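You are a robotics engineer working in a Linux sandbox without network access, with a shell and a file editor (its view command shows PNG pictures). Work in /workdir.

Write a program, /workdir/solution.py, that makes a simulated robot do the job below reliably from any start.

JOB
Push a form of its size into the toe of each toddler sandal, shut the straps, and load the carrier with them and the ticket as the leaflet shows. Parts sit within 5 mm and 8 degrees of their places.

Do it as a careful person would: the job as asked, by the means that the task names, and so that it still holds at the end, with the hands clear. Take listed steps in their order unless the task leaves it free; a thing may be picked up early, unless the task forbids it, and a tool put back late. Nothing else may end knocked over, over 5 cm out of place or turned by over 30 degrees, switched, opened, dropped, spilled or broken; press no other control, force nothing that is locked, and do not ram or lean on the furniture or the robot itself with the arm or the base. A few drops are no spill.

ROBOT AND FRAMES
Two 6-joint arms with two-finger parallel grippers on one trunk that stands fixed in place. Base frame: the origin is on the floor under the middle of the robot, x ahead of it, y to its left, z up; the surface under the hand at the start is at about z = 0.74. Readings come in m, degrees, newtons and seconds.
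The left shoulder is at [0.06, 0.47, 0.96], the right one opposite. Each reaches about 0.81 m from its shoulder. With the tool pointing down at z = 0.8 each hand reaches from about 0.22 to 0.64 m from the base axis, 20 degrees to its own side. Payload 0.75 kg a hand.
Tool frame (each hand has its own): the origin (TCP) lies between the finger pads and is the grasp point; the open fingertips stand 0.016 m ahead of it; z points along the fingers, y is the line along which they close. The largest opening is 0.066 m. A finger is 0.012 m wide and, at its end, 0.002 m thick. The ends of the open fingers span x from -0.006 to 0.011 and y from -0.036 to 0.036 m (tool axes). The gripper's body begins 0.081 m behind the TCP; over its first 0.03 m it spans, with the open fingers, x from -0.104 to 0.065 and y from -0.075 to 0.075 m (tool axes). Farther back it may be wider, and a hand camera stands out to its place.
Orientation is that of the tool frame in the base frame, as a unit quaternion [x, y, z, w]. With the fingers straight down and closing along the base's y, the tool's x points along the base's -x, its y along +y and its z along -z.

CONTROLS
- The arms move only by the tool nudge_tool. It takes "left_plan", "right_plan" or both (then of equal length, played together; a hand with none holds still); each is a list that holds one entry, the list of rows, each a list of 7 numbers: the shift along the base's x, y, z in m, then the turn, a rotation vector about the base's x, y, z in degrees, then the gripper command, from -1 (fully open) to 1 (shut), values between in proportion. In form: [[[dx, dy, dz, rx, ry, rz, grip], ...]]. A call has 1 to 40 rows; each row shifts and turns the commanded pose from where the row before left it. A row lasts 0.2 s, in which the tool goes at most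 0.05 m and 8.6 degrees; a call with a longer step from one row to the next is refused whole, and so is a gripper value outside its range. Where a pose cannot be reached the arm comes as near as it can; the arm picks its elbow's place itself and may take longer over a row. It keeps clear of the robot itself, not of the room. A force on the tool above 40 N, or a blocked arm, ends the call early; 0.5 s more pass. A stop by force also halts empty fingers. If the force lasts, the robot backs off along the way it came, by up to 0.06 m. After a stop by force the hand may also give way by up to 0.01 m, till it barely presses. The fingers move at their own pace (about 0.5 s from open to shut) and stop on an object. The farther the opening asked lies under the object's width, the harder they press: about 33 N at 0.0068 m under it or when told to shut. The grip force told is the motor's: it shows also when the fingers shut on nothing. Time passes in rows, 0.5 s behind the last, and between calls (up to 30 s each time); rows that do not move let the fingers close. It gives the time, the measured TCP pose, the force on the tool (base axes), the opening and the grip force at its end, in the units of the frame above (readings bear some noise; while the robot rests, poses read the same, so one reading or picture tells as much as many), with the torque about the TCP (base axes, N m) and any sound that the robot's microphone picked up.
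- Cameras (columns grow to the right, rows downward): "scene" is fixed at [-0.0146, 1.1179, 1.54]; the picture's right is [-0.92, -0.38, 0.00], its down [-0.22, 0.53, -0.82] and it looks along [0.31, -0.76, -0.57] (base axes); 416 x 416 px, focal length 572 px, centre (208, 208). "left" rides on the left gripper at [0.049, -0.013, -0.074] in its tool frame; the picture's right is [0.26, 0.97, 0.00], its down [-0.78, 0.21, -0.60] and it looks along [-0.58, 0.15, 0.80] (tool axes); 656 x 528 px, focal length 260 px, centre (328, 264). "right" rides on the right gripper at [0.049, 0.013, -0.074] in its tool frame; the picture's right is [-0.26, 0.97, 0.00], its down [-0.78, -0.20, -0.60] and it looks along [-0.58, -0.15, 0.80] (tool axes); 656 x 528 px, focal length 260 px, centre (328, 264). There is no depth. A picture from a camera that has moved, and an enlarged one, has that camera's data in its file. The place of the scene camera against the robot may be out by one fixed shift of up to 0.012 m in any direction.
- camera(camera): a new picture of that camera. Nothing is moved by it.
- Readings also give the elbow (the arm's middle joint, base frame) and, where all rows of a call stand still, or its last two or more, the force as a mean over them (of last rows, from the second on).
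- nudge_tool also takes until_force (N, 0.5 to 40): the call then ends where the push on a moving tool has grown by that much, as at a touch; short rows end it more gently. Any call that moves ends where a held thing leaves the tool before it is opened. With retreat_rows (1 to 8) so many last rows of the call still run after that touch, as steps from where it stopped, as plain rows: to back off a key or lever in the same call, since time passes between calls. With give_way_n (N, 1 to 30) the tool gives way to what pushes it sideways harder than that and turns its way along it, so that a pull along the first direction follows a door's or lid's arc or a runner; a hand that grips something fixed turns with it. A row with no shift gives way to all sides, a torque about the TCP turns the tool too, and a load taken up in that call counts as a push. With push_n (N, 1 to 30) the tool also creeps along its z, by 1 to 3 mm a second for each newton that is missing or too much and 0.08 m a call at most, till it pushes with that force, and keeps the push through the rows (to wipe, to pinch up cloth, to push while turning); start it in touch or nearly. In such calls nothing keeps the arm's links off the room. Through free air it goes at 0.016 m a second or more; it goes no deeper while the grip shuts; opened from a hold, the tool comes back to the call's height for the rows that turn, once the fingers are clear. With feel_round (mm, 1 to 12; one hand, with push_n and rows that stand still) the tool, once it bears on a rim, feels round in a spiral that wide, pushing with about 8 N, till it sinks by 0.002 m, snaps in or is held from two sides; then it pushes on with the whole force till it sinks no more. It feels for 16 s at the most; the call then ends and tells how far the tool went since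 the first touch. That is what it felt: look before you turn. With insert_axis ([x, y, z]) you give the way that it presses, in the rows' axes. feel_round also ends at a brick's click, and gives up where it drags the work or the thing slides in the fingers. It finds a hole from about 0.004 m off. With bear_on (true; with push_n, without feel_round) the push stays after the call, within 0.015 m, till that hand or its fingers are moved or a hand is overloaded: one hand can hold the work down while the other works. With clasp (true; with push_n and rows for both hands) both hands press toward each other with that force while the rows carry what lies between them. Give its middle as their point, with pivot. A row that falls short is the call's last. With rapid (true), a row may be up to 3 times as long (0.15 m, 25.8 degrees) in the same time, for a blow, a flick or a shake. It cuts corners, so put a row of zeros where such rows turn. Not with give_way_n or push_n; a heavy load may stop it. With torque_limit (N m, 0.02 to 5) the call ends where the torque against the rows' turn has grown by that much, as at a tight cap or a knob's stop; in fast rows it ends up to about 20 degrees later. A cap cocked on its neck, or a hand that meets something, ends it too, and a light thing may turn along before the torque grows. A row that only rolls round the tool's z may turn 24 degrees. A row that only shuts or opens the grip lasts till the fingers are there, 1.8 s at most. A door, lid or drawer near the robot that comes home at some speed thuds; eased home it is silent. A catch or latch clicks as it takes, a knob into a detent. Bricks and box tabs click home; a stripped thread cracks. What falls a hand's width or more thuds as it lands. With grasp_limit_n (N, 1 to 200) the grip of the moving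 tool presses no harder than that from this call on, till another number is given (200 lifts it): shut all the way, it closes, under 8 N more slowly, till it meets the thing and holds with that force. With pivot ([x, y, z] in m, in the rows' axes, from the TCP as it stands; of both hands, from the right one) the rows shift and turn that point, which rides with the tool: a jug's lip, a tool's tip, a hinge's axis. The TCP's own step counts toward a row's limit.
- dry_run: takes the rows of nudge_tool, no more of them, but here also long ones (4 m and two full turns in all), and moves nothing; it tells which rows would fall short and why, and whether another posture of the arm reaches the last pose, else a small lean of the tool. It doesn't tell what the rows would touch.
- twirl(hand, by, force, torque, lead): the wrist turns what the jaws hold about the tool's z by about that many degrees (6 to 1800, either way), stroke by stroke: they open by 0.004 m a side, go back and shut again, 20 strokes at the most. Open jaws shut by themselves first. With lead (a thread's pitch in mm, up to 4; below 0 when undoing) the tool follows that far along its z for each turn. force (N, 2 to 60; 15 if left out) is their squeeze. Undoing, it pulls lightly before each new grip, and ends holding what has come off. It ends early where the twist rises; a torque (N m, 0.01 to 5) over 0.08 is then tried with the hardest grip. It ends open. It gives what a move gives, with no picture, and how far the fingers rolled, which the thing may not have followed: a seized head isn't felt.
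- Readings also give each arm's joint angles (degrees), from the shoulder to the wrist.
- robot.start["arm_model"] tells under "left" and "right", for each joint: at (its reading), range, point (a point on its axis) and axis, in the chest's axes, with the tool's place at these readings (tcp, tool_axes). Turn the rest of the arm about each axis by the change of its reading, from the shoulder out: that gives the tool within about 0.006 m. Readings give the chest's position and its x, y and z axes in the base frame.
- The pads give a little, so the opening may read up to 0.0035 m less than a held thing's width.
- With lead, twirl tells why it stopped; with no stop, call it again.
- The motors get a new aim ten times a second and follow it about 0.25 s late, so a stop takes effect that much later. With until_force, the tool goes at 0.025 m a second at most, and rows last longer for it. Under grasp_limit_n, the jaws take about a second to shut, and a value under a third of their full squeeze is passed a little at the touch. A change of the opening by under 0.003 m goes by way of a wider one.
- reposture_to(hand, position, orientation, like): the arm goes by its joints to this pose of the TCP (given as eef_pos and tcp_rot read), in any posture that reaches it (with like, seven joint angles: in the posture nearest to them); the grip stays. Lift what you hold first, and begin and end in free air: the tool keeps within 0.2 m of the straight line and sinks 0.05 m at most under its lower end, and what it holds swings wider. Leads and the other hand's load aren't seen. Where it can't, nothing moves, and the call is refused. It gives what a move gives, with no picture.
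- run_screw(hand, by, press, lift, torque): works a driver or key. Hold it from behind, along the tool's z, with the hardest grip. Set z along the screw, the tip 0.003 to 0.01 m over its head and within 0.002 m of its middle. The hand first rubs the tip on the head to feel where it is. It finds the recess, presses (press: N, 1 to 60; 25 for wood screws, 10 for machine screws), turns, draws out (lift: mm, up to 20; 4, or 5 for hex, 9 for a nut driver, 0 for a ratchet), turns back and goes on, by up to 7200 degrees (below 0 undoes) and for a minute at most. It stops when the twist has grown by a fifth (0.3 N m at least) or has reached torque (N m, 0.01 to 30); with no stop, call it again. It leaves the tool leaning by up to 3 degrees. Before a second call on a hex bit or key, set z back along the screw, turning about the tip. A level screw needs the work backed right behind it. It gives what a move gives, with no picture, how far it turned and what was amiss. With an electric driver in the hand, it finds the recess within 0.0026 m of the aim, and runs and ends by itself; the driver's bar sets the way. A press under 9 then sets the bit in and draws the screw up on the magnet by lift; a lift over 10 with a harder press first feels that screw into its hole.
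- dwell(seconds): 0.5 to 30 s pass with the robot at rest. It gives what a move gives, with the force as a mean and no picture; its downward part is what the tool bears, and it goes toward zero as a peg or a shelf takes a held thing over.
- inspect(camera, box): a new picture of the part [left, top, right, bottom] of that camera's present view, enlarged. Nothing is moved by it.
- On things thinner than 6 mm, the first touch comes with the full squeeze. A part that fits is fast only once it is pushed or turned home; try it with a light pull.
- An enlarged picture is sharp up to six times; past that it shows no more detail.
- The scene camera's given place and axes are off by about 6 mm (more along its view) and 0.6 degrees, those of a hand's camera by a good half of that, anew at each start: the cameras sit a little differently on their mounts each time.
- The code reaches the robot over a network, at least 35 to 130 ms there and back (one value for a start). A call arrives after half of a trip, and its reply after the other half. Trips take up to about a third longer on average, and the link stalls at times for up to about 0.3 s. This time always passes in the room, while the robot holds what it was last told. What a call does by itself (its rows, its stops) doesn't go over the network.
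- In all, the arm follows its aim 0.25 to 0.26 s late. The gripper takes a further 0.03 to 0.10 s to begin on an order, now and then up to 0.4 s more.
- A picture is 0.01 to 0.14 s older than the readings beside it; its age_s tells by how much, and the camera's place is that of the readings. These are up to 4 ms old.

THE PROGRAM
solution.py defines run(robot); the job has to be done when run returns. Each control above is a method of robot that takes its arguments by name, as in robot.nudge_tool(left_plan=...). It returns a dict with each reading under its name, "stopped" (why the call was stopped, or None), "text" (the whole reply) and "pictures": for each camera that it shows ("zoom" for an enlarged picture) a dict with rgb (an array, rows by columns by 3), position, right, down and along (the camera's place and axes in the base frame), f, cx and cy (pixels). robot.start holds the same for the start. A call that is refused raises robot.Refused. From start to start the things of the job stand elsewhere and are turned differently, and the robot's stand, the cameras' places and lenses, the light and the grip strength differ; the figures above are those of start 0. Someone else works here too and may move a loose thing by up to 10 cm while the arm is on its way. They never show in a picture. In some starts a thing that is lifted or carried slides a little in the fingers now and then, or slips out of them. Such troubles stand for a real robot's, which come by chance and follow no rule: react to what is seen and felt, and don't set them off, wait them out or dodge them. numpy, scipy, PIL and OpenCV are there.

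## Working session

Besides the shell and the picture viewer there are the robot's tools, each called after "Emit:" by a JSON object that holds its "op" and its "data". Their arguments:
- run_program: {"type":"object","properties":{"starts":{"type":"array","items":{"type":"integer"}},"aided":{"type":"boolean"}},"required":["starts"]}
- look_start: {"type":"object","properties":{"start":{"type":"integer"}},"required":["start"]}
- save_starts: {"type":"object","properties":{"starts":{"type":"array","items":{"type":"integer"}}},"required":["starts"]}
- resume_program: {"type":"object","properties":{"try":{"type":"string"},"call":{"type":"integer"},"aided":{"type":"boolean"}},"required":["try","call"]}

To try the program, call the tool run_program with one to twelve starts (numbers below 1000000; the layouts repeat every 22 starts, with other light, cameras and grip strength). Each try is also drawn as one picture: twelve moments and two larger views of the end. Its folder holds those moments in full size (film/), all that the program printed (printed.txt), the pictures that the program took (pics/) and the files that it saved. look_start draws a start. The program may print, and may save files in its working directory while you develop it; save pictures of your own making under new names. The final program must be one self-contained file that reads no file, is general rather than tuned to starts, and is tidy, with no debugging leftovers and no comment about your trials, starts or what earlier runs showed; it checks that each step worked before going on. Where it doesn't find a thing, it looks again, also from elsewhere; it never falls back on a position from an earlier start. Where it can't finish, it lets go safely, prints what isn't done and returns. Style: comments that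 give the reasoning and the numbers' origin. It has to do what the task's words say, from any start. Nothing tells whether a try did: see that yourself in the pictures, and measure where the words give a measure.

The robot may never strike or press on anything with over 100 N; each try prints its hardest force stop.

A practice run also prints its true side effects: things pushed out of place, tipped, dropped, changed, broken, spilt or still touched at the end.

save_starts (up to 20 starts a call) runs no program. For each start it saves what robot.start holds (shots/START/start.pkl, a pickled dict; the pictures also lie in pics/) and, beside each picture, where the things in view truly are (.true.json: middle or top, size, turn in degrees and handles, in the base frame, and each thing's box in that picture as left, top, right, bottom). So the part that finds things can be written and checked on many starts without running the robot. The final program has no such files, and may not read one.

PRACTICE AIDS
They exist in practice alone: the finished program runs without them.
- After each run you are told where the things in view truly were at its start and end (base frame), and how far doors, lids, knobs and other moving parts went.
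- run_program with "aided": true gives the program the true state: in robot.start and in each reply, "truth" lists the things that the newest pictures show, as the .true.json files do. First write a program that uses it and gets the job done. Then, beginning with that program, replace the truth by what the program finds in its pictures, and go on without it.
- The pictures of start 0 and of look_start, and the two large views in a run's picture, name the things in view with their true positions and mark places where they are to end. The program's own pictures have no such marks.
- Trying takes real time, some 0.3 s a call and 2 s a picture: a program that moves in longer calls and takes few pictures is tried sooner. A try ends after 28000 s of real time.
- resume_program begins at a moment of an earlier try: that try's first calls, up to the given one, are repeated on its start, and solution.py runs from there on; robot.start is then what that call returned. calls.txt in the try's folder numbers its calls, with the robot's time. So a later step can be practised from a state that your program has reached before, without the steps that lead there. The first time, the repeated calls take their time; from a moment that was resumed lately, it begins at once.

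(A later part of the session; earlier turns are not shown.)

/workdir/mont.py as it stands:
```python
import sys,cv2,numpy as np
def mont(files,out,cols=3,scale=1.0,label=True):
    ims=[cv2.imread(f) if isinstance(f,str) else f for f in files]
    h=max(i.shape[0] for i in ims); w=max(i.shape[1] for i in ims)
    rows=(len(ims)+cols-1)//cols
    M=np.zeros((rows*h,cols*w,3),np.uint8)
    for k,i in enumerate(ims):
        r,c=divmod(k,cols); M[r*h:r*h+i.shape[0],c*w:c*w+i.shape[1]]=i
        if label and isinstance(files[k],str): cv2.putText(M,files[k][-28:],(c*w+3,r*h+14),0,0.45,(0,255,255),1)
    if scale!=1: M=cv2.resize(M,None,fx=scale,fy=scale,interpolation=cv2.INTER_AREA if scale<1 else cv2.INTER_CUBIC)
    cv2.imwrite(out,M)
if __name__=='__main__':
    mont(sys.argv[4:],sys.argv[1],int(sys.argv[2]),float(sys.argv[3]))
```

```bash
cd /workdir; cat > solution.py <<'E'
import numpy as np, cv2
def run(robot):
    robot.inspect(camera='scene', box=[0,50,150,230])
    robot.inspect(camera='left', box=[90,290,370,520])
    robot.inspect(camera='scene', box=[40,240,210,350])
    robot.inspect(camera='scene', box=[120,90,220,190])
    robot.inspect(camera='scene', box=[195,150,295,280])
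    r=robot.inspect(camera='right', box=[140,140,360,380])
    print({k:v for k,v in r.items() if k!='pictures'})
    print({k:(v if k!='rgb' else v.shape) for k,v in r['pictures']['zoom'].items()})
    print(dir(robot))
E
python3 - <<'E'
import json
for s in range(22):
    for c in ['scene','left','right']:
        for t in json.load(open(f'/workdir/shots/{s}/pics/000_{c}.true.json'))['things']:
            if t['name'] in('leaflet','ticket stand','roll of size stickers'): print(s,c,t)
E
```

```text
2 scene {'name': 'ticket stand', 'centre': [0.676, -0.394, 0.752], 'size': [0.08, 0.05, 0.024], 'yaw': -67.0, 'tilt': 0, 'foot_top_z': [0.74, 0.764], 'box': [238, 147, 252, 162]}
2 left {'name': 'ticket stand', 'centre': [0.676, -0.394, 0.752], 'size': [0.08, 0.05, 0.024], 'yaw': -67.0, 'tilt': 0, 'foot_top_z': [0.74, 0.764]}
2 right {'name': 'ticket stand', 'centre': [0.676, -0.394, 0.752], 'size': [0.08, 0.05, 0.024], 'yaw': -67.0, 'tilt': 0, 'foot_top_z': [0.74, 0.764], 'box': [246, 325, 296, 359]}
5 scene {'name': 'ticket stand', 'centre': [0.575, -0.313, 0.752], 'size': [0.08, 0.05, 0.024], 'yaw': -121.0, 'tilt': 0, 'foot_top_z': [0.74, 0.764], 'box': [158, 143, 184, 160]}
5 left {'name': 'ticket stand', 'centre': [0.575, -0.313, 0.752], 'size': [0.08, 0.05, 0.024], 'yaw': -121.0, 'tilt': 0, 'foot_top_z': [0.74, 0.764]}
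5 right {'name': 'ticket stand', 'centre': [0.575, -0.313, 0.752], 'size': [0.08, 0.05, 0.024], 'yaw': -121.0, 'tilt': 0, 'foot_top_z': [0.74, 0.764], 'box': [268, 279, 324, 315]}
6 scene {'name': 'ticket stand', 'centre': [0.616, -0.46, 0.752], 'size': [0.08, 0.05, 0.024], 'yaw': -54.0, 'tilt': 0, 'foot_top_z': [0.74, 0.764], 'box': [337, 257, 375, 288]}
6 scene {'name': 'roll of size stickers', 'centre': [0.83, -0.455, 0.753], 'size': [0.078, 0.078, 0.027], 'yaw': -90.0, 'tilt': 0, 'foot_top_z': [0.74, 0.767], 'box': [404, 217, 416, 246]}
6 scene {'name': 'roll of size stickers', 'centre': [0.845, -0.36, 0.753], 'size': [0.078, 0.078, 0.027], 'yaw': -90.0, 'tilt': 0, 'foot_top_z': [0.74, 0.767], 'box': [384, 187, 416, 217]}
6 left {'name': 'ticket stand', 'centre': [0.616, -0.46, 0.752], 'size': [0.08, 0.05, 0.024], 'yaw': -54.0, 'tilt': 0, 'foot_top_z': [0.74, 0.764]}
6 left {'name': 'roll of size stickers', 'centre': [0.83, -0.455, 0.753], 'size': [0.078, 0.078, 0.027], 'yaw': -90.0, 'tilt': 0, 'foot_top_z': [0.74, 0.767]}
6 left {'name': 'roll of size stickers', 'centre': [0.845, -0.36, 0.753], 'size': [0.078, 0.078, 0.027], 'yaw': -90.0, 'tilt': 0, 'foot_top_z': [0.74, 0.767], 'box': [0, 337, 30, 371]}
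6 right {'name': 'ticket stand', 'centre': [0.616, -0.46, 0.752], 'size': [0.08, 0.05, 0.024], 'yaw': -54.0, 'tilt': 0, 'foot_top_z': [0.74, 0.764], 'box': [258, 234, 315, 287]}
6 right {'name': 'roll of size stickers', 'centre': [0.83, -0.455, 0.753], 'size': [0.078, 0.078, 0.027], 'yaw': -90.0, 'tilt': 0, 'foot_top_z': [0.74, 0.767], 'box': [318, 333, 361, 372]}
6 right {'name': 'roll of size stickers', 'centre': [0.845, -0.36, 0.753], 'size': [0.078, 0.078, 0.027], 'yaw': -90.0, 'tilt': 0, 'foot_top_z': [0.74, 0.767], 'box': [368, 324, 415, 364]}
9 scene {'name': 'ticket stand', 'centre': [0.744, -0.322, 0.752], 'size': [0.08, 0.05, 0.024], 'yaw': -123.0, 'tilt': 0, 'foot_top_z': [0.74, 0.764], 'box': [164, 90, 195, 110]}
9 left {'name': 'ticket stand', 'centre': [0.744, -0.322, 0.752], 'size': [0.08, 0.05, 0.024], 'yaw': -123.0, 'tilt': 0, 'foot_top_z': [0.74, 0.764], 'box': [59, 314, 89, 327]}
9 right {'name': 'ticket stand', 'centre': [0.744, -0.322, 0.752], 'size': [0.08, 0.05, 0.024], 'yaw': -123.0, 'tilt': 0, 'foot_top_z': [0.74, 0.764], 'box': [346, 295, 398, 324]}
11 scene {'name': 'ticket stand', 'centre': [0.697, -0.396, 0.752], 'size': [0.08, 0.05, 0.024], 'yaw': -65.0, 'tilt': 0, 'foot_top_z': [0.74, 0.764], 'box': [334, 243, 372, 279]}
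11 scene {'name': 'roll of size stickers', 'centre': [0.845, -0.36, 0.753], 'size': [0.078, 0.078, 0.027], 'yaw': -90.0, 'tilt': 0, 'foot_top_z': [0.74, 0.767], 'box': [383, 213, 416, 246]}
11 scene {'name': 'roll of size stickers', 'centre': [0.83, -0.455, 0.753], 'size': [0.078, 0.078, 0.027], 'yaw': -90.0, 'tilt': 0, 'foot_top_z': [0.74, 0.767], 'box': [397, 248, 416, 282]}
11 left {'name': 'ticket stand', 'centre': [0.697, -0.396, 0.752], 'size': [0.08, 0.05, 0.024], 'yaw': -65.0, 'tilt': 0, 'foot_top_z': [0.74, 0.764]}
11 left {'name': 'roll of size stickers', 'centre': [0.845, -0.36, 0.753], 'size': [0.078, 0.078, 0.027], 'yaw': -90.0, 'tilt': 0, 'foot_top_z': [0.74, 0.767], 'box': [48, 332, 80, 359]}
11 left {'name': 'roll of size stickers', 'centre': [0.83, -0.455, 0.753], 'size': [0.078, 0.078, 0.027], 'yaw': -90.0, 'tilt': 0, 'foot_top_z': [0.74, 0.767], 'box': [7, 321, 50, 358]}
11 right {'name': 'ticket stand', 'centre': [0.697, -0.396, 0.752], 'size': [0.08, 0.05, 0.024], 'yaw': -65.0, 'tilt': 0, 'foot_top_z': [0.74, 0.764], 'box': [288, 269, 346, 305]}
11 right {'name': 'roll of size stickers', 'centre': [0.845, -0.36, 0.753], 'size': [0.078, 0.078, 0.027], 'yaw': -90.0, 'tilt': 0, 'foot_top_z': [0.74, 0.767], 'box': [333, 325, 375, 362]}
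11 right {'name': 'roll of size stickers', 'centre': [0.83, -0.455, 0.753], 'size': [0.078, 0.078, 0.027], 'yaw': -90.0, 'tilt': 0, 'foot_top_z': [0.74, 0.767], 'box': [282, 326, 324, 362]}
14 scene {'name': 'ticket stand', 'centre': [0.74, -0.372, 0.752], 'size': [0.08, 0.05, 0.024], 'yaw': -77.0, 'tilt': 0, 'foot_top_z': [0.74, 0.764], 'box': [135, 119, 156, 137]}
14 left {'name': 'ticket stand', 'centre': [0.74, -0.372, 0.752], 'size': [0.08, 0.05, 0.024], 'yaw': -77.0, 'tilt': 0, 'foot_top_z': [0.74, 0.764], 'box': [62, 303, 103, 321]}
14 right {'name': 'ticket stand', 'centre': [0.74, -0.372, 0.752], 'size': [0.08, 0.05, 0.024], 'yaw': -77.0, 'tilt': 0, 'foot_top_z': [0.74, 0.764], 'box': [310, 320, 360, 350]}
17 scene {'name': 'ticket stand', 'centre': [0.699, -0.472, 0.752], 'size': [0.08, 0.05, 0.024], 'yaw': -70.0, 'tilt': 0, 'foot_top_z': [0.74, 0.764], 'box': [207, 108, 225, 128]}
17 left {'name': 'ticket stand', 'centre': [0.699, -0.472, 0.752], 'size': [0.08, 0.05, 0.024], 'yaw': -70.0, 'tilt': 0, 'foot_top_z': [0.74, 0.764]}
17 right {'name': 'ticket stand', 'centre': [0.699, -0.472, 0.752], 'size': [0.08, 0.05, 0.024], 'yaw': -70.0, 'tilt': 0, 'foot_top_z': [0.74, 0.764], 'box': [292, 258, 343, 293]}
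20 scene {'name': 'ticket stand', 'centre': [0.685, -0.209, 0.752], 'size': [0.08, 0.05, 0.024], 'yaw': -102.0, 'tilt': 0, 'foot_top_z': [0.74, 0.764], 'box': [317, 207, 347, 232]}
20 left {'name': 'ticket stand', 'centre': [0.685, -0.209, 0.752], 'size': [0.08, 0.05, 0.024], 'yaw': -102.0, 'tilt': 0, 'foot_top_z': [0.74, 0.764]}
20 right {'name': 'ticket stand', 'centre': [0.685, -0.209, 0.752], 'size': [0.08, 0.05, 0.024], 'yaw': -102.0, 'tilt': 0, 'foot_top_z': [0.74, 0.764], 'box': [283, 342, 327, 365]}
21 scene {'name': 'leaflet', 'centre': [0.803, 0.106, 0.873], 'size': [0.42, 0.193, 0.265], 'yaw': -91.0, 'tilt': 0, 'foot_top_z': [0.74, 1.005], 'box': [0, 26, 165, 195]}
21 left {'name': 'leaflet', 'centre': [0.803, 0.106, 0.873], 'size': [0.42, 0.193, 0.265], 'yaw': -91.0, 'tilt': 0, 'foot_top_z': [0.74, 1.005], 'box': [43, 300, 361, 528]}
21 right {'name': 'leaflet', 'centre': [0.803, 0.106, 0.873], 'size': [0.42, 0.193, 0.265], 'yaw': -91.0, 'tilt': 0, 'foot_top_z': [0.74, 1.005], 'box': [400, 304, 656, 528]}
```

Emit:
{"op": "run_program", "data": {"starts": [0], "aided": true}}

```text
start 0: the program ran to its end; ended at 1 s after 6 calls; force stops 0; side effects: none; picture: runs/004_start0/film.png
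truly, at the start (base frame, m): sandal carrier middle [0.554, 0.085, 0.754], turned -90.0 degrees; pink left toddler sandal middle [0.39, -0.281, 0.77], turned -10.0 degrees; large toe form middle [0.307, 0.271, 0.757], turned 121.0 degrees; pink right toddler sandal middle [0.514, 0.456, 0.77], turned -176.0 degrees; large toe form middle [0.349, -0.017, 0.757], turned 155.0 degrees; yellow left toddler sandal middle [0.562, -0.236, 0.767], turned 8.0 degrees; small toe form middle [0.358, 0.087, 0.756], turned 38.0 degrees; yellow right toddler sandal middle [0.353, 0.456, 0.767], turned 149.0 degrees; small toe form middle [0.346, -0.131, 0.756], turned 69.0 degrees; lot ticket middle [0.741, -0.185, 0.785], turned -58.0 degrees; pink left toddler sandal strap middle [0.455, -0.278, 0.797], turned to 95.1 degrees (shut 0.0, open 125.0); yellow right toddler sandal strap middle [0.394, 0.415, 0.79], turned to 95.1 degrees (shut 0.0, open 125.0); yellow left toddler sandal strap middle [0.616, -0.214, 0.791], turned to 95.0 degrees (shut 0.0, open 125.0); pink right toddler sandal strap middle [0.578, 0.446, 0.796], turned to 95.1 degrees (shut 0.0, open 125.0)
truly, at the end (base frame, m): sandal carrier middle [0.554, 0.085, 0.754], turned -90.0 degrees; pink left toddler sandal middle [0.39, -0.281, 0.77], turned -10.0 degrees; large toe form middle [0.307, 0.271, 0.757], turned 121.0 degrees; pink right toddler sandal middle [0.514, 0.456, 0.77], turned -176.0 degrees; large toe form middle [0.349, -0.017, 0.757], turned 155.0 degrees; yellow left toddler sandal middle [0.562, -0.236, 0.767], turned 8.0 degrees; small toe form middle [0.358, 0.087, 0.756], turned 38.0 degrees; yellow right toddler sandal middle [0.353, 0.456, 0.767], turned 149.0 degrees;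 small toe form middle [0.346, -0.131, 0.756], turned 69.0 degrees; lot ticket middle [0.741, -0.185, 0.785], turned -58.0 degrees; pink left toddler sandal strap middle [0.455, -0.278, 0.797], turned to 95.1 degrees (shut 0.0, open 125.0); yellow right toddler sandal strap middle [0.394, 0.415, 0.79], turned to 95.1 degrees (shut 0.0, open 125.0); yellow left toddler sandal strap middle [0.616, -0.214, 0.791], turned to 95.0 degrees (shut 0.0, open 125.0); pink right toddler sandal strap middle [0.578, 0.446, 0.796], turned to 95.1 degrees (shut 0.0, open 125.0)
truly, parts that move: pink left toddler sandal strap turns from 0 (shut) to 125 (open) degrees: 95.1 at the start, 95.1 to 95.1 on the way, 95.1 at the end; yellow right toddler sandal strap turns from 0 (shut) to 125 (open) degrees: 95.1 at the start, 95.1 to 95.1 on the way, 95.1 at the end; yellow left toddler sandal strap turns from 0 (shut) to 125 (open) degrees: 95 at the start, 95 to 95 on the way, 95 at the end; pink right toddler sandal strap turns from 0 (shut) to 125 (open) degrees: 95.1 at the start, 95.1 to 95.1 on the way, 95.1 at the end
0.017, 0.757], 'size': [0.052, 0.075, 0.035], 'yaw': 155.0, 'tilt': 0, 'foot_top_z': [0.74, 0.775]}, {'name': 'yellow left toddler sandal', 'centre': [0.562, -0.236, 0.767], 'size': [0.068, 0.158, 0.053], 'yaw': 8.0, 'tilt': 0, 'foot_top_z': [0.74, 0.793]}, {'name': 'small toe form', 'centre': [0.358, 0.087, 0.756], 'size': [0.047, 0.067, 0.031], 'yaw': 38.0, 'tilt': 0, 'foot_top_z': [0.74, 0.771]}, {'name': 'yellow right toddler sandal', 'centre': [0.353, 0.456, 0.767], 'size': [0.068, 0.158, 0.053], 'yaw': 149.0, 'tilt': 0, 'foot_top_z': [0.74, 0.793]}, {'name': 'small toe form', 'centre': [0.346, -0.131, 0.756], 'size': [0.047, 0.067, 0.031], 'yaw': 69.0, 'tilt':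 0, 'foot_top_z': [0.74, 0.771]}, {'name': 'lot ticket', 'centre': [0.741, -0.185, 0.785], 'size': [0.054, 0.002, 0.075], 'yaw': -58.0, 'tilt': 0, 'foot_top_z': [0.748, 0.823]}, {'name': 'pink left toddler sandal strap', 'centre': [0.455, -0.278, 0.797], 'handles': [[0.445, -0.276, 0.835]], 'moves': 'turns', 'axis': [0.18, 0.98, 0.0], 'pivot': [0.426, -0.281, 0.761], 'now': 95.1, 'shut_open': [0.0, 125.0]}, {'name': 'yellow right toddler sandal strap', 'centre': [0.394, 0.415, 0.79], 'handles': [[0.387, 0.42, 0.825]], 'moves': 'turns', 'axis': [0.52, 0.85, 0.0], 'pivot': [0.377, 0.435, 0.759], 'now': 95.1, 'shut_open': [0.0, 125.0]}, {'name': 'yellow left toddler sandal strap', 'centre': [0.616, -0.214, 0.791], 'handles': [[0.607, -0.215, 0.825]], 'moves': 'turns', 'axis': [-0.14, 0.99, 0.0], 'pivot': [0.592, -0.225, 0.759], 'now': 95.0, 'shut_open': [0.0, 125.0]}, {'name': 'pink right toddler sandal strap', 'centre': [0.578, 0.446, 0.796], 'handles': [[0.568, 0.445, 0.835]], 'moves': 'turns', 'axis': [-0.08, 1.0, 0.0], 'pivot': [0.549, 0.452, 0.761], 'now': 95.1, 'shut_open': [0.0, 125.0]}]}
{'position': array([ 0.2893, -0.0962,  1.111 ]), 'right': array([ 0.2546,  0.967 , -0.0126]), 'down': array([ 0.7818, -0.198 ,  0.5913]), 'along': array([ 0.5693, -0.1604, -0.8063]), 'f': 572.0, 'cx': 499.6, 'cy': 272.8, 'age_s': 0.029, 'rgb': (528, 656, 3)}
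['Refused', '__class__', '__delattr__', '__dict__', '__dir__', '__doc__', '__eq__', '__firstlineno__', '__format__', '__ge__', '__getattr__', '__getattribute__', '__getstate__', '__gt__', '__hash__', '__init__', '__init_subclass__', '__le__', '__lt__', '__module__', '__ne__', '__new__', '__reduce__', '__reduce_ex__', '__repr__', '__setattr__', '__sizeof__', '__static_attributes__', '__str__', '__subclasshook__', '__weakref__', '_answer', '_n', 'start']
```

```bash
cd /workdir; ls -R runs/004_start0; cat runs/004_start0/calls.txt; python3 mont.py tmp/m.png 3 1 runs/004_start0/pics/*zoom*.png
```

```text
runs/004_start0:
calls.txt
film
film.png
pics
printed.txt
solution.py

runs/004_start0/film:
00_0s.png
01_0s.png
02_0s.png
03_0s.png
04_0s.png
05_0s.png
06_1s.png
07_1s.png
08_1s.png
09_1s.png
10_1s.png
11_1s.png

runs/004_start0/pics:
000_left.json
000_left.png
000_right.json
000_right.png
000_scene.json
000_scene.png
001_zoom.json
001_zoom.png
002_zoom.json
002_zoom.png
003_zoom.json
003_zoom.png
004_zoom.json
004_zoom.png
005_zoom.json
005_zoom.png
006_zoom.json
006_zoom.png
1 0.1 s inspect
2 0.2 s inspect
3 0.3 s inspect
4 0.4 s inspect
5 0.5 s inspect
6 0.6 s inspect
```

View /workdir/tmp/m.png

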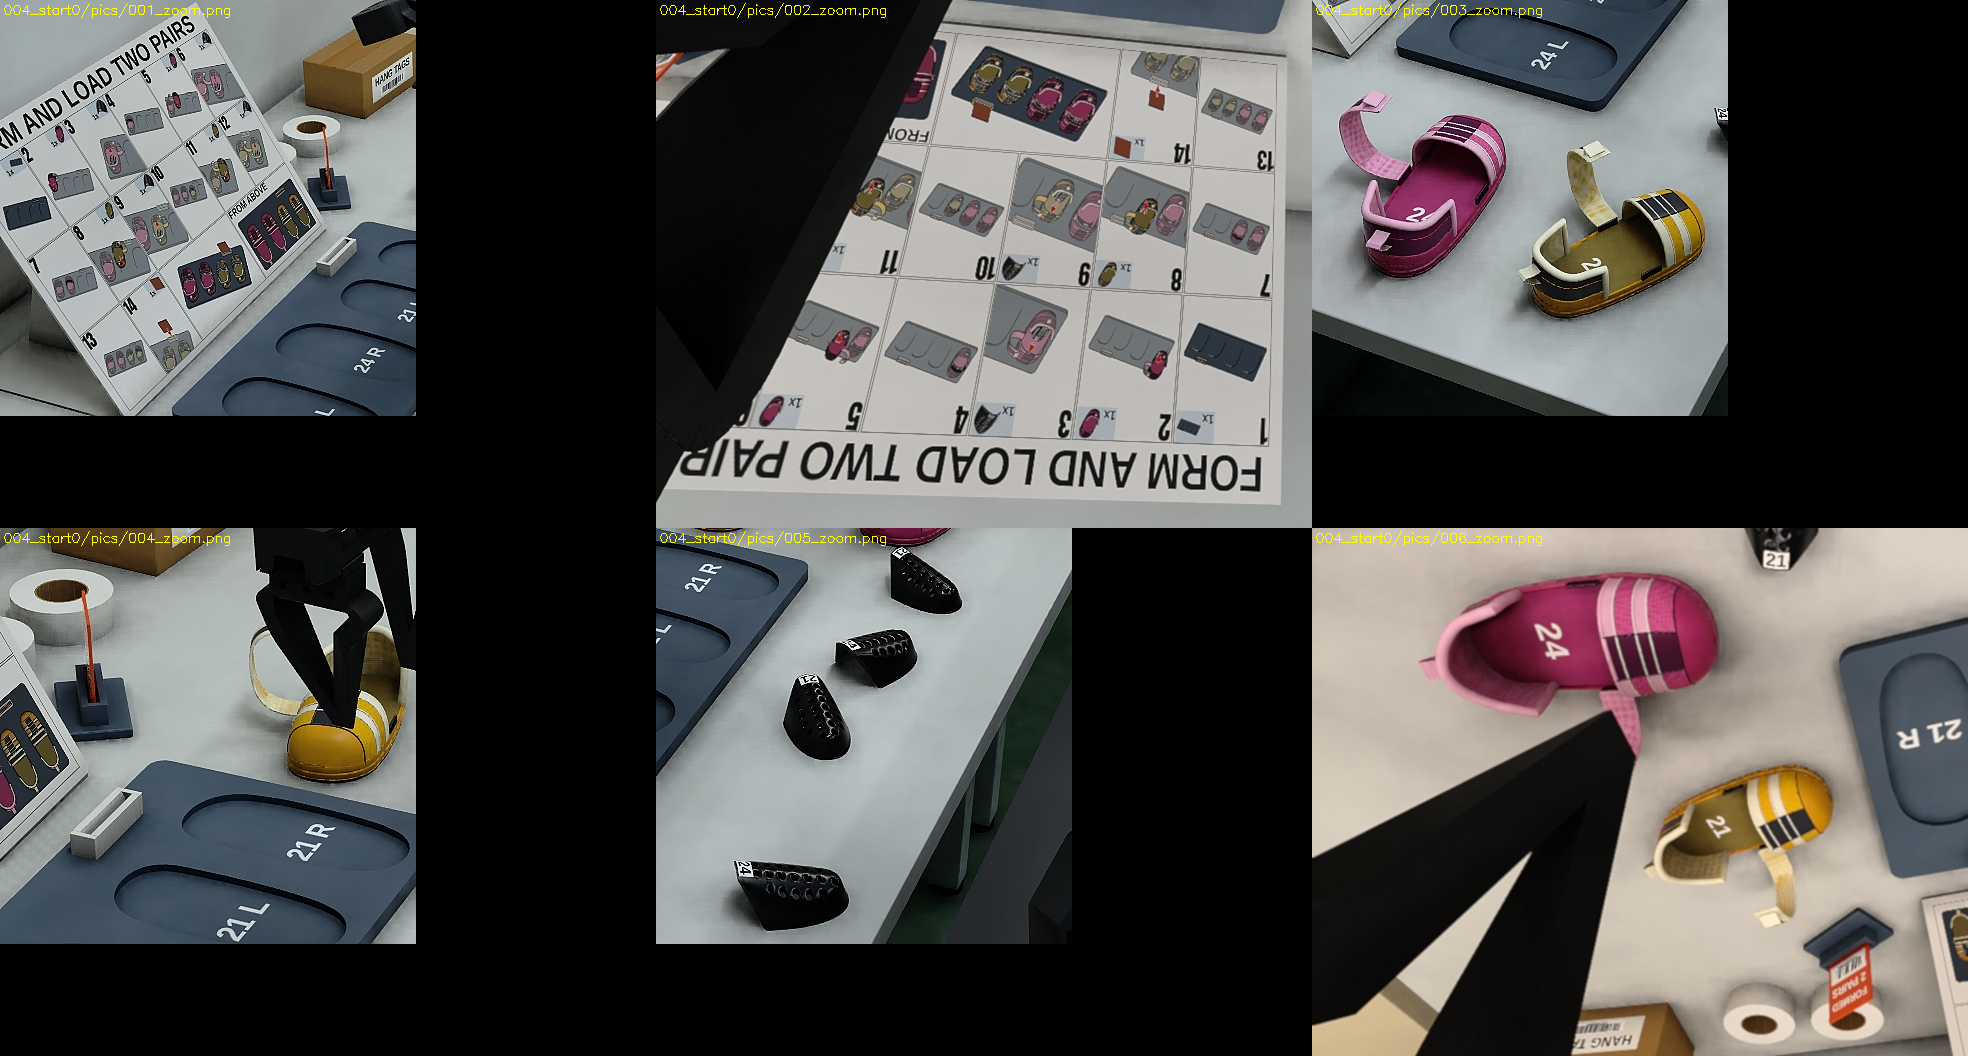

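View /workdir/runs/004_start0/film.png

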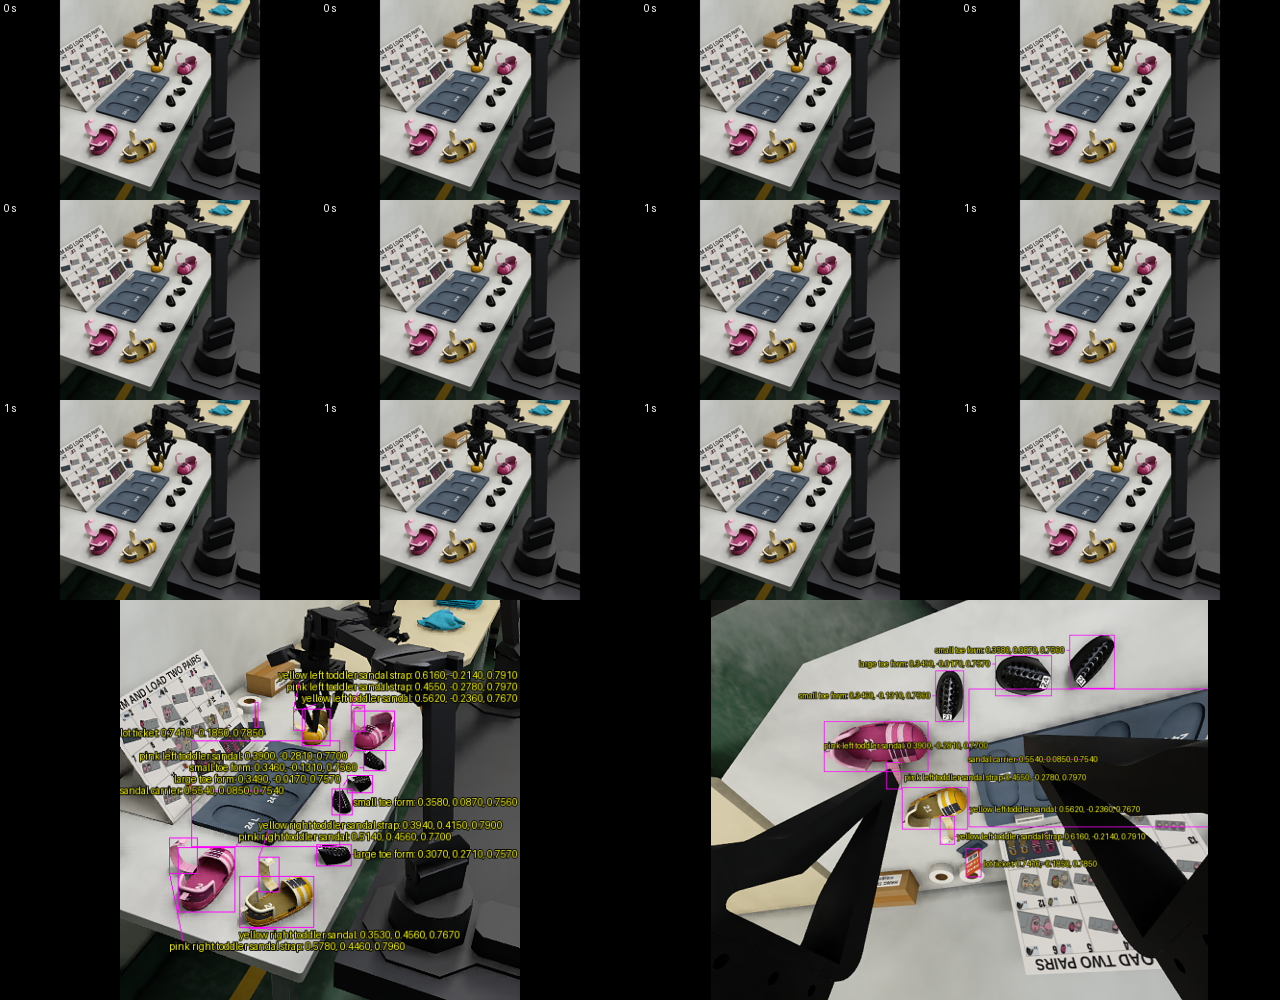

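```bash
cd /workdir; cat > solution.py <<'E'
import numpy as np, cv2
def run(robot):
    # shut the fingers, lift & move left hand so that it faces the leaflet
    r=robot.nudge_tool(left_plan=[[[0.012,-0.004,-0.002,0,-3.0,0,-1]]*10+[[0,0,0,0,0,0,-1]]*2])
    print(r['text'])
    r=robot.camera(camera='left')
    for x in (60,170,280,390):
        for y in (100,190,280):
            robot.inspect(camera='left', box=[x,y,x+130,y+105])
E
```

```text
(no output)
```

Emit:
{"op": "run_program", "data": {"starts": [0]}}

```text
start 0: the program ran to its end; ended at 5 s after 14 calls; force stops 0; side effects: none; picture: runs/005_start0/film.png
truly, at the start (base frame, m): sandal carrier middle [0.554, 0.085, 0.754], turned -90.0 degrees; pink left toddler sandal middle [0.39, -0.281, 0.77], turned -10.0 degrees; large toe form middle [0.307, 0.271, 0.757], turned 121.0 degrees; pink right toddler sandal middle [0.514, 0.456, 0.77], turned -176.0 degrees; large toe form middle [0.349, -0.017, 0.757], turned 155.0 degrees; yellow left toddler sandal middle [0.562, -0.236, 0.767], turned 8.0 degrees; small toe form middle [0.358, 0.087, 0.756], turned 38.0 degrees; yellow right toddler sandal middle [0.353, 0.456, 0.767], turned 149.0 degrees; small toe form middle [0.346, -0.131, 0.756], turned 69.0 degrees; lot ticket middle [0.741, -0.185, 0.785], turned -58.0 degrees; pink left toddler sandal strap middle [0.455, -0.278, 0.797], turned to 95.1 degrees (shut 0.0, open 125.0); yellow right toddler sandal strap middle [0.394, 0.415, 0.79], turned to 95.1 degrees (shut 0.0, open 125.0); yellow left toddler sandal strap middle [0.616, -0.214, 0.791], turned to 95.0 degrees (shut 0.0, open 125.0); pink right toddler sandal strap middle [0.578, 0.446, 0.796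], turned to 95.1 degrees (shut 0.0, open 125.0)
truly, at the end (base frame, m): sandal carrier middle [0.554, 0.085, 0.754], turned -90.0 degrees; pink left toddler sandal middle [0.39, -0.281, 0.77], turned -10.0 degrees; large toe form middle [0.307, 0.271, 0.757], turned 121.0 degrees; pink right toddler sandal middle [0.514, 0.456, 0.77], turned -176.0 degrees; large toe form middle [0.349, -0.017, 0.757], turned 155.0 degrees; yellow left toddler sandal middle [0.562, -0.236, 0.767], turned 8.0 degrees; small toe form middle [0.358, 0.087, 0.756], turned 38.0 degrees; yellow right toddler sandal middle [0.353, 0.456, 0.767], turned 149.0 degrees; small toe form middle [0.346, -0.131, 0.756], turned 69.0 degrees; lot ticket middle [0.741, -0.185, 0.785], turned -58.0 degrees; pink left toddler sandal strap middle [0.455, -0.278, 0.797], turned to 95.1 degrees (shut 0.0, open 125.0); yellow right toddler sandal strap middle [0.394, 0.415, 0.79], turned to 95.1 degrees (shut 0.0, open 125.0); leaflet middle [0.793, 0.106, 0.873], turned -89.0 degrees; pink right toddler sandal strap middle [0.578, 0.446, 0.796], turned to 95.1 degrees (shut 0.0, open 125.0); yellow left toddler sandal strap middle [0.616, -0.214, 0.791], turned to 95.0 degrees (shut 0.0, open 125.0)
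truly, parts that move: pink left toddler sandal strap turns from 0 (shut) to 125 (open) degrees: 95.1 at the start, 95.1 to 95.1 on the way, 95.1 at the end; yellow right toddler sandal strap turns from 0 (shut) to 125 (open) degrees: 95.1 at the start, 95.1 to 95.1 on the way, 95.1 at the end; yellow left toddler sandal strap turns from 0 (shut) to 125 (open) degrees: 95 at the start, 95 to 95 on the way, 95 at the end; pink right toddler sandal strap turns from 0 (shut) to 125 (open) degrees: 95.1 at the start, 95.1 to 95.1 on the way, 95.1 at the end
time: 3.0
left_eef_pos: [0.4864, 0.1587, 1.0078]
left_tcp_rot: [0.0, 0.968, 0.004, 0.25]
left_force: [-10.4, 10.4, -2.9]
left_mean force: [-10.22, 10.46, -2.64]
left_ft_torque: [0.18, 0.31, 0.12]
left_opening: 0.0663
left_gripper_force: 0.1
left_joint angles: [43.5, 19.7, 0.0, 78.0, -22.4, 62.6, 50.4]
left_elbow: [0.1743, 0.361, 1.2203]
right_eef_pos: [0.3373, -0.109, 1.0372]
right_tcp_rot: [-0.001, 1.0, -0.005, -0.003]
right_force: [-1.9, -2.9, -1.5]
right_mean force: [-2.18, -2.84, -1.86]
right_ft_torque: [0.16, -0.04, -0.02]
right_opening: 0.0659
right_gripper_force: 0.0
right_joint angles: [52.4, 19.9, 0.0, 67.2, 0.0, 93.7, 52.3]
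right_elbow: [0.1564, -0.3433, 1.2239]
left joints allow a turn about the tool's z of: [220.0, -120.0]
chest position: [-0.0001, -0.0, 0.96]
chest axes: [[1.0, 0.0, 0.0], [0.0, 1.0, 0.0], [0.0, 0.0, 1.0]]
```

```bash
cd /workdir; ls runs/005_start0/pics/*.png; python3 - <<'E'
import cv2,glob
from mont import mont
fs=sorted(glob.glob('runs/005_start0/pics/*zoom.png'))
ims=[cv2.rotate(cv2.imread(f),cv2.ROTATE_180) for f in fs]
order=[11,8,5,2,10,7,4,1,9,6,3,0]
mont([ims[i] for i in order],'tmp/m.png',4,0.7)
E
```

```text
runs/005_start0/pics/000_left.png
runs/005_start0/pics/000_right.png
runs/005_start0/pics/000_scene.png
runs/005_start0/pics/002_left.png
runs/005_start0/pics/003_zoom.png
runs/005_start0/pics/004_zoom.png
runs/005_start0/pics/005_zoom.png
runs/005_start0/pics/006_zoom.png
runs/005_start0/pics/007_zoom.png
runs/005_start0/pics/008_zoom.png
runs/005_start0/pics/009_zoom.png
runs/005_start0/pics/010_zoom.png
runs/005_start0/pics/011_zoom.png
runs/005_start0/pics/012_zoom.png
runs/005_start0/pics/013_zoom.png
runs/005_start0/pics/014_zoom.png
```

View /workdir/tmp/m.png

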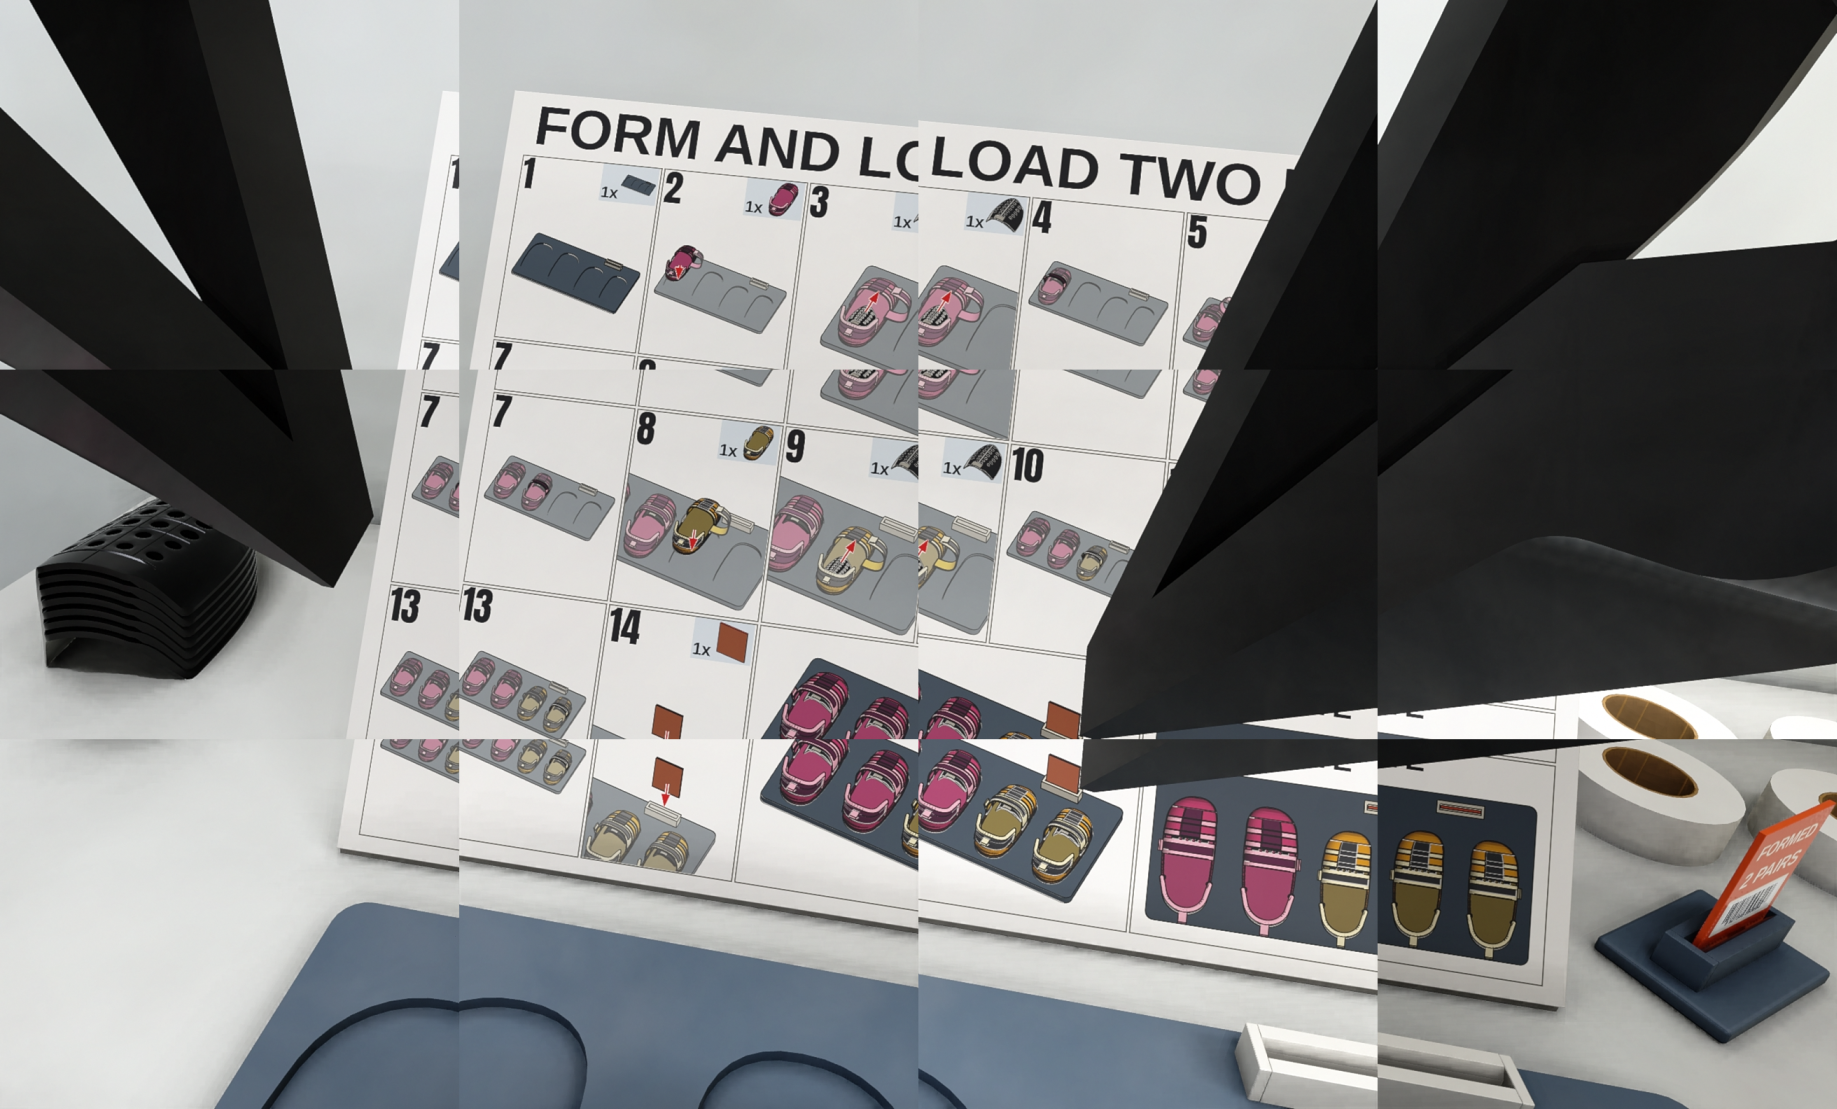

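```bash
cd /workdir; cat > chk.py <<'E'
import json,pickle,numpy as np
from scipy.spatial.transform import Rotation as Ro
from scipy.optimize import least_squares
np.set_printoptions(precision=3,suppress=True,linewidth=150)
for s in range(22):
    d=pickle.load(open(f'shots/{s}/start.pkl','rb'))
    out=f'{s:2d} '
    for c in ['left','right','scene']:
        p=d['pictures'][c]; R=np.c_[p['right'],p['down'],p['along']]
        P=[];U=[]
        H,W=p['rgb'].shape[:2]
        for t in json.load(open(f'shots/{s}/pics/000_{c}.true.json'))['things']:
            if 'form' in t['name'] and 'box' in t:
                b=t['box']
                if b[0]>0 and b[1]>0 and b[2]<W and b[3]<H: P.append(np.array(t['centre'])-[0,0,0.004]);U.append([(b[0]+b[2])/2,(b[1]+b[3])/2])
        if len(P)<1: out+=' none |'; continue
        P=np.array(P);U=np.array(U)
        X=(P-p['position'])@R; uv=X[:,:2]/X[:,2:]*p['f']+[p['cx'],p['cy']]
        out+=f" {c} f={p['f']:.0f} n={len(P)} d={np.median(U-uv,0).round(0)} |"
    print(out, d['arm_model']['left']['point'][1], d['arm_model']['right']['point'][1], d['pictures']['scene']['position'])
E
python3 chk.py; which gcc g++ cc; pip list 2>/dev/null | head -30; free -g
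```

```text
 0  left f=260 n=3 d=[2. 9.] | right f=260 n=3 d=[  2. -13.] | scene f=572 n=4 d=[ 1. -5.] | [0.06, 0.47, 0.0] [0.06, -0.47, 0.0] [-0.015  1.118  1.54 ]
 1  left f=260 n=4 d=[ 0. -8.] | right f=260 n=4 d=[-2. -1.] | scene f=445 n=3 d=[-4.  4.] | [0.06, 0.47, 0.0] [0.06, -0.47, 0.0] [0.1   0.571 1.616]
 2  left f=260 n=4 d=[ 1. -4.] | right f=260 n=3 d=[-10.   4.] | scene f=572 n=4 d=[-3. -4.] | [0.06, 0.47, 0.0] [0.06, -0.47, 0.0] [-0.66   0.9    1.988]
 3  left f=260 n=2 d=[-12. -23.] | right f=260 n=3 d=[-12.   2.] | scene f=572 n=4 d=[8. 7.] | [0.06, 0.47, 0.0] [0.06, -0.47, 0.0] [-0.469  0.934  2.069]
 4  left f=260 n=3 d=[-7. 10.] | right f=260 n=4 d=[-5. -5.] | scene f=572 n=3 d=[-3.  2.] | [0.06, 0.47, 0.0] [0.06, -0.47, 0.0] [-0.218 -0.931  2.241]
 5  left f=260 n=3 d=[-14.  11.] | right f=260 n=2 d=[3. 2.] | scene f=402 n=4 d=[-2.  1.] | [0.06, 0.47, 0.0] [0.06, -0.47, 0.0] [0.306 0.872 1.407]
 6  left f=260 n=2 d=[ -8. -14.] | none | scene f=396 n=3 d=[ 2. -1.] | [0.06, 0.47, 0.0] [0.06, -0.47, 0.0] [ 0.133 -0.605  1.661]
 7  left f=260 n=4 d=[-1.  4.] | right f=260 n=2 d=[-5. -7.] | scene f=423 n=4 d=[-1. -1.] | [0.06, 0.47, 0.0] [0.06, -0.47, 0.0] [0.124 0.825 1.367]
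 8  left f=260 n=4 d=[-14. -21.] | right f=260 n=3 d=[ 12. -24.] | scene f=401 n=4 d=[-1. -4.] | [0.06, 0.47, 0.0] [0.06, -0.47, 0.0] [0.203 0.817 1.394]
 9  left f=260 n=2 d=[ 8. -4.] | none | scene f=554 n=4 d=[ 4. -6.] | [0.06, 0.47, 0.0] [0.06, -0.47, 0.0] [0.021 0.655 1.934]
10  left f=260 n=1 d=[1. 2.] | right f=260 n=3 d=[ -4. -12.] | scene f=535 n=3 d=[-7. -4.] | [0.06, 0.47, 0.0] [0.06, -0.47, 0.0] [-0.023 -0.553  1.947]
11  left f=260 n=3 d=[-2.  5.] | none | scene f=422 n=4 d=[-2. -2.] | [0.06, 0.47, 0.0] [0.06, -0.47, 0.0] [ 0.239 -0.637  1.72 ]
12  left f=260 n=3 d=[-17. -15.] | right f=260 n=3 d=[ 6. -8.] | scene f=541 n=4 d=[-4. -6.] | [0.06, 0.47, 0.0] [0.06, -0.47, 0.0] [ 0.004 -0.818  1.837]
13  left f=260 n=1 d=[-4. -1.] | right f=260 n=3 d=[-7. 17.] | scene f=572 n=4 d=[ 1. -3.] | [0.06, 0.47, 0.0] [0.06, -0.47, 0.0] [0.113 0.977 1.746]
14  left f=260 n=4 d=[10.  7.] | right f=260 n=1 d=[15. -7.] | scene f=451 n=4 d=[-3. -5.] | [0.06, 0.47, 0.0] [0.06, -0.47, 0.0] [0.181 0.744 1.381]
15  left f=260 n=3 d=[ -6. -11.] | right f=260 n=3 d=[13. -3.] | scene f=572 n=4 d=[-3.  2.] | [0.06, 0.47, 0.0] [0.06, -0.47, 0.0] [-0.045 -0.925  2.276]
16  left f=260 n=3 d=[9. 8.] | right f=260 n=3 d=[-15.   3.] | scene f=572 n=4 d=[-0.  1.] | [0.06, 0.47, 0.0] [0.06, -0.47, 0.0] [-0.013  0.625  1.977]
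17  left f=260 n=3 d=[ 16. -10.] | right f=260 n=1 d=[ 6. -9.] | scene f=572 n=3 d=[10.  6.] | [0.06, 0.47, 0.0] [0.06, -0.47, 0.0] [-0.042  0.791  2.244]
18  left f=260 n=2 d=[7. 3.] | right f=260 n=3 d=[-8. 12.] | scene f=428 n=4 d=[4. 4.] | [0.06, 0.47, 0.0] [0.06, -0.47, 0.0] [0.265 0.598 1.611]
19  left f=260 n=4 d=[10. 16.] | right f=260 n=3 d=[-11.  15.] | scene f=360 n=3 d=[ 2. -2.] | [0.06, 0.47, 0.0] [0.06, -0.47, 0.0] [ 0.165 -0.51   1.688]
20  left f=260 n=1 d=[-18.  -0.] | right f=260 n=1 d=[15. 12.] | scene f=476 n=4 d=[-8.  0.] | [0.06, 0.47, 0.0] [0.06, -0.47, 0.0] [-0.246 -0.645  1.829]
21  left f=260 n=1 d=[  0. -16.] | right f=260 n=2 d=[ 23. -21.] | scene f=572 n=4 d=[-2. -6.] | [0.06, 0.47, 0.0] [0.06, -0.47, 0.0] [-0.336  0.811  1.73 ]
               total        used        free      shared  buff/cache   available
Mem:               3           0           3           0           0           3
Swap:              0           0           0which: no gcc in (/usr/local/sbin:/usr/local/bin:/usr/sbin:/usr/bin:/sbin:/bin)
which: no g++ in (/usr/local/sbin:/usr/local/bin:/usr/sbin:/usr/bin:/sbin:/bin)
which: no cc in (/usr/local/sbin:/usr/local/bin:/usr/sbin:/usr/bin:/sbin:/bin)
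```

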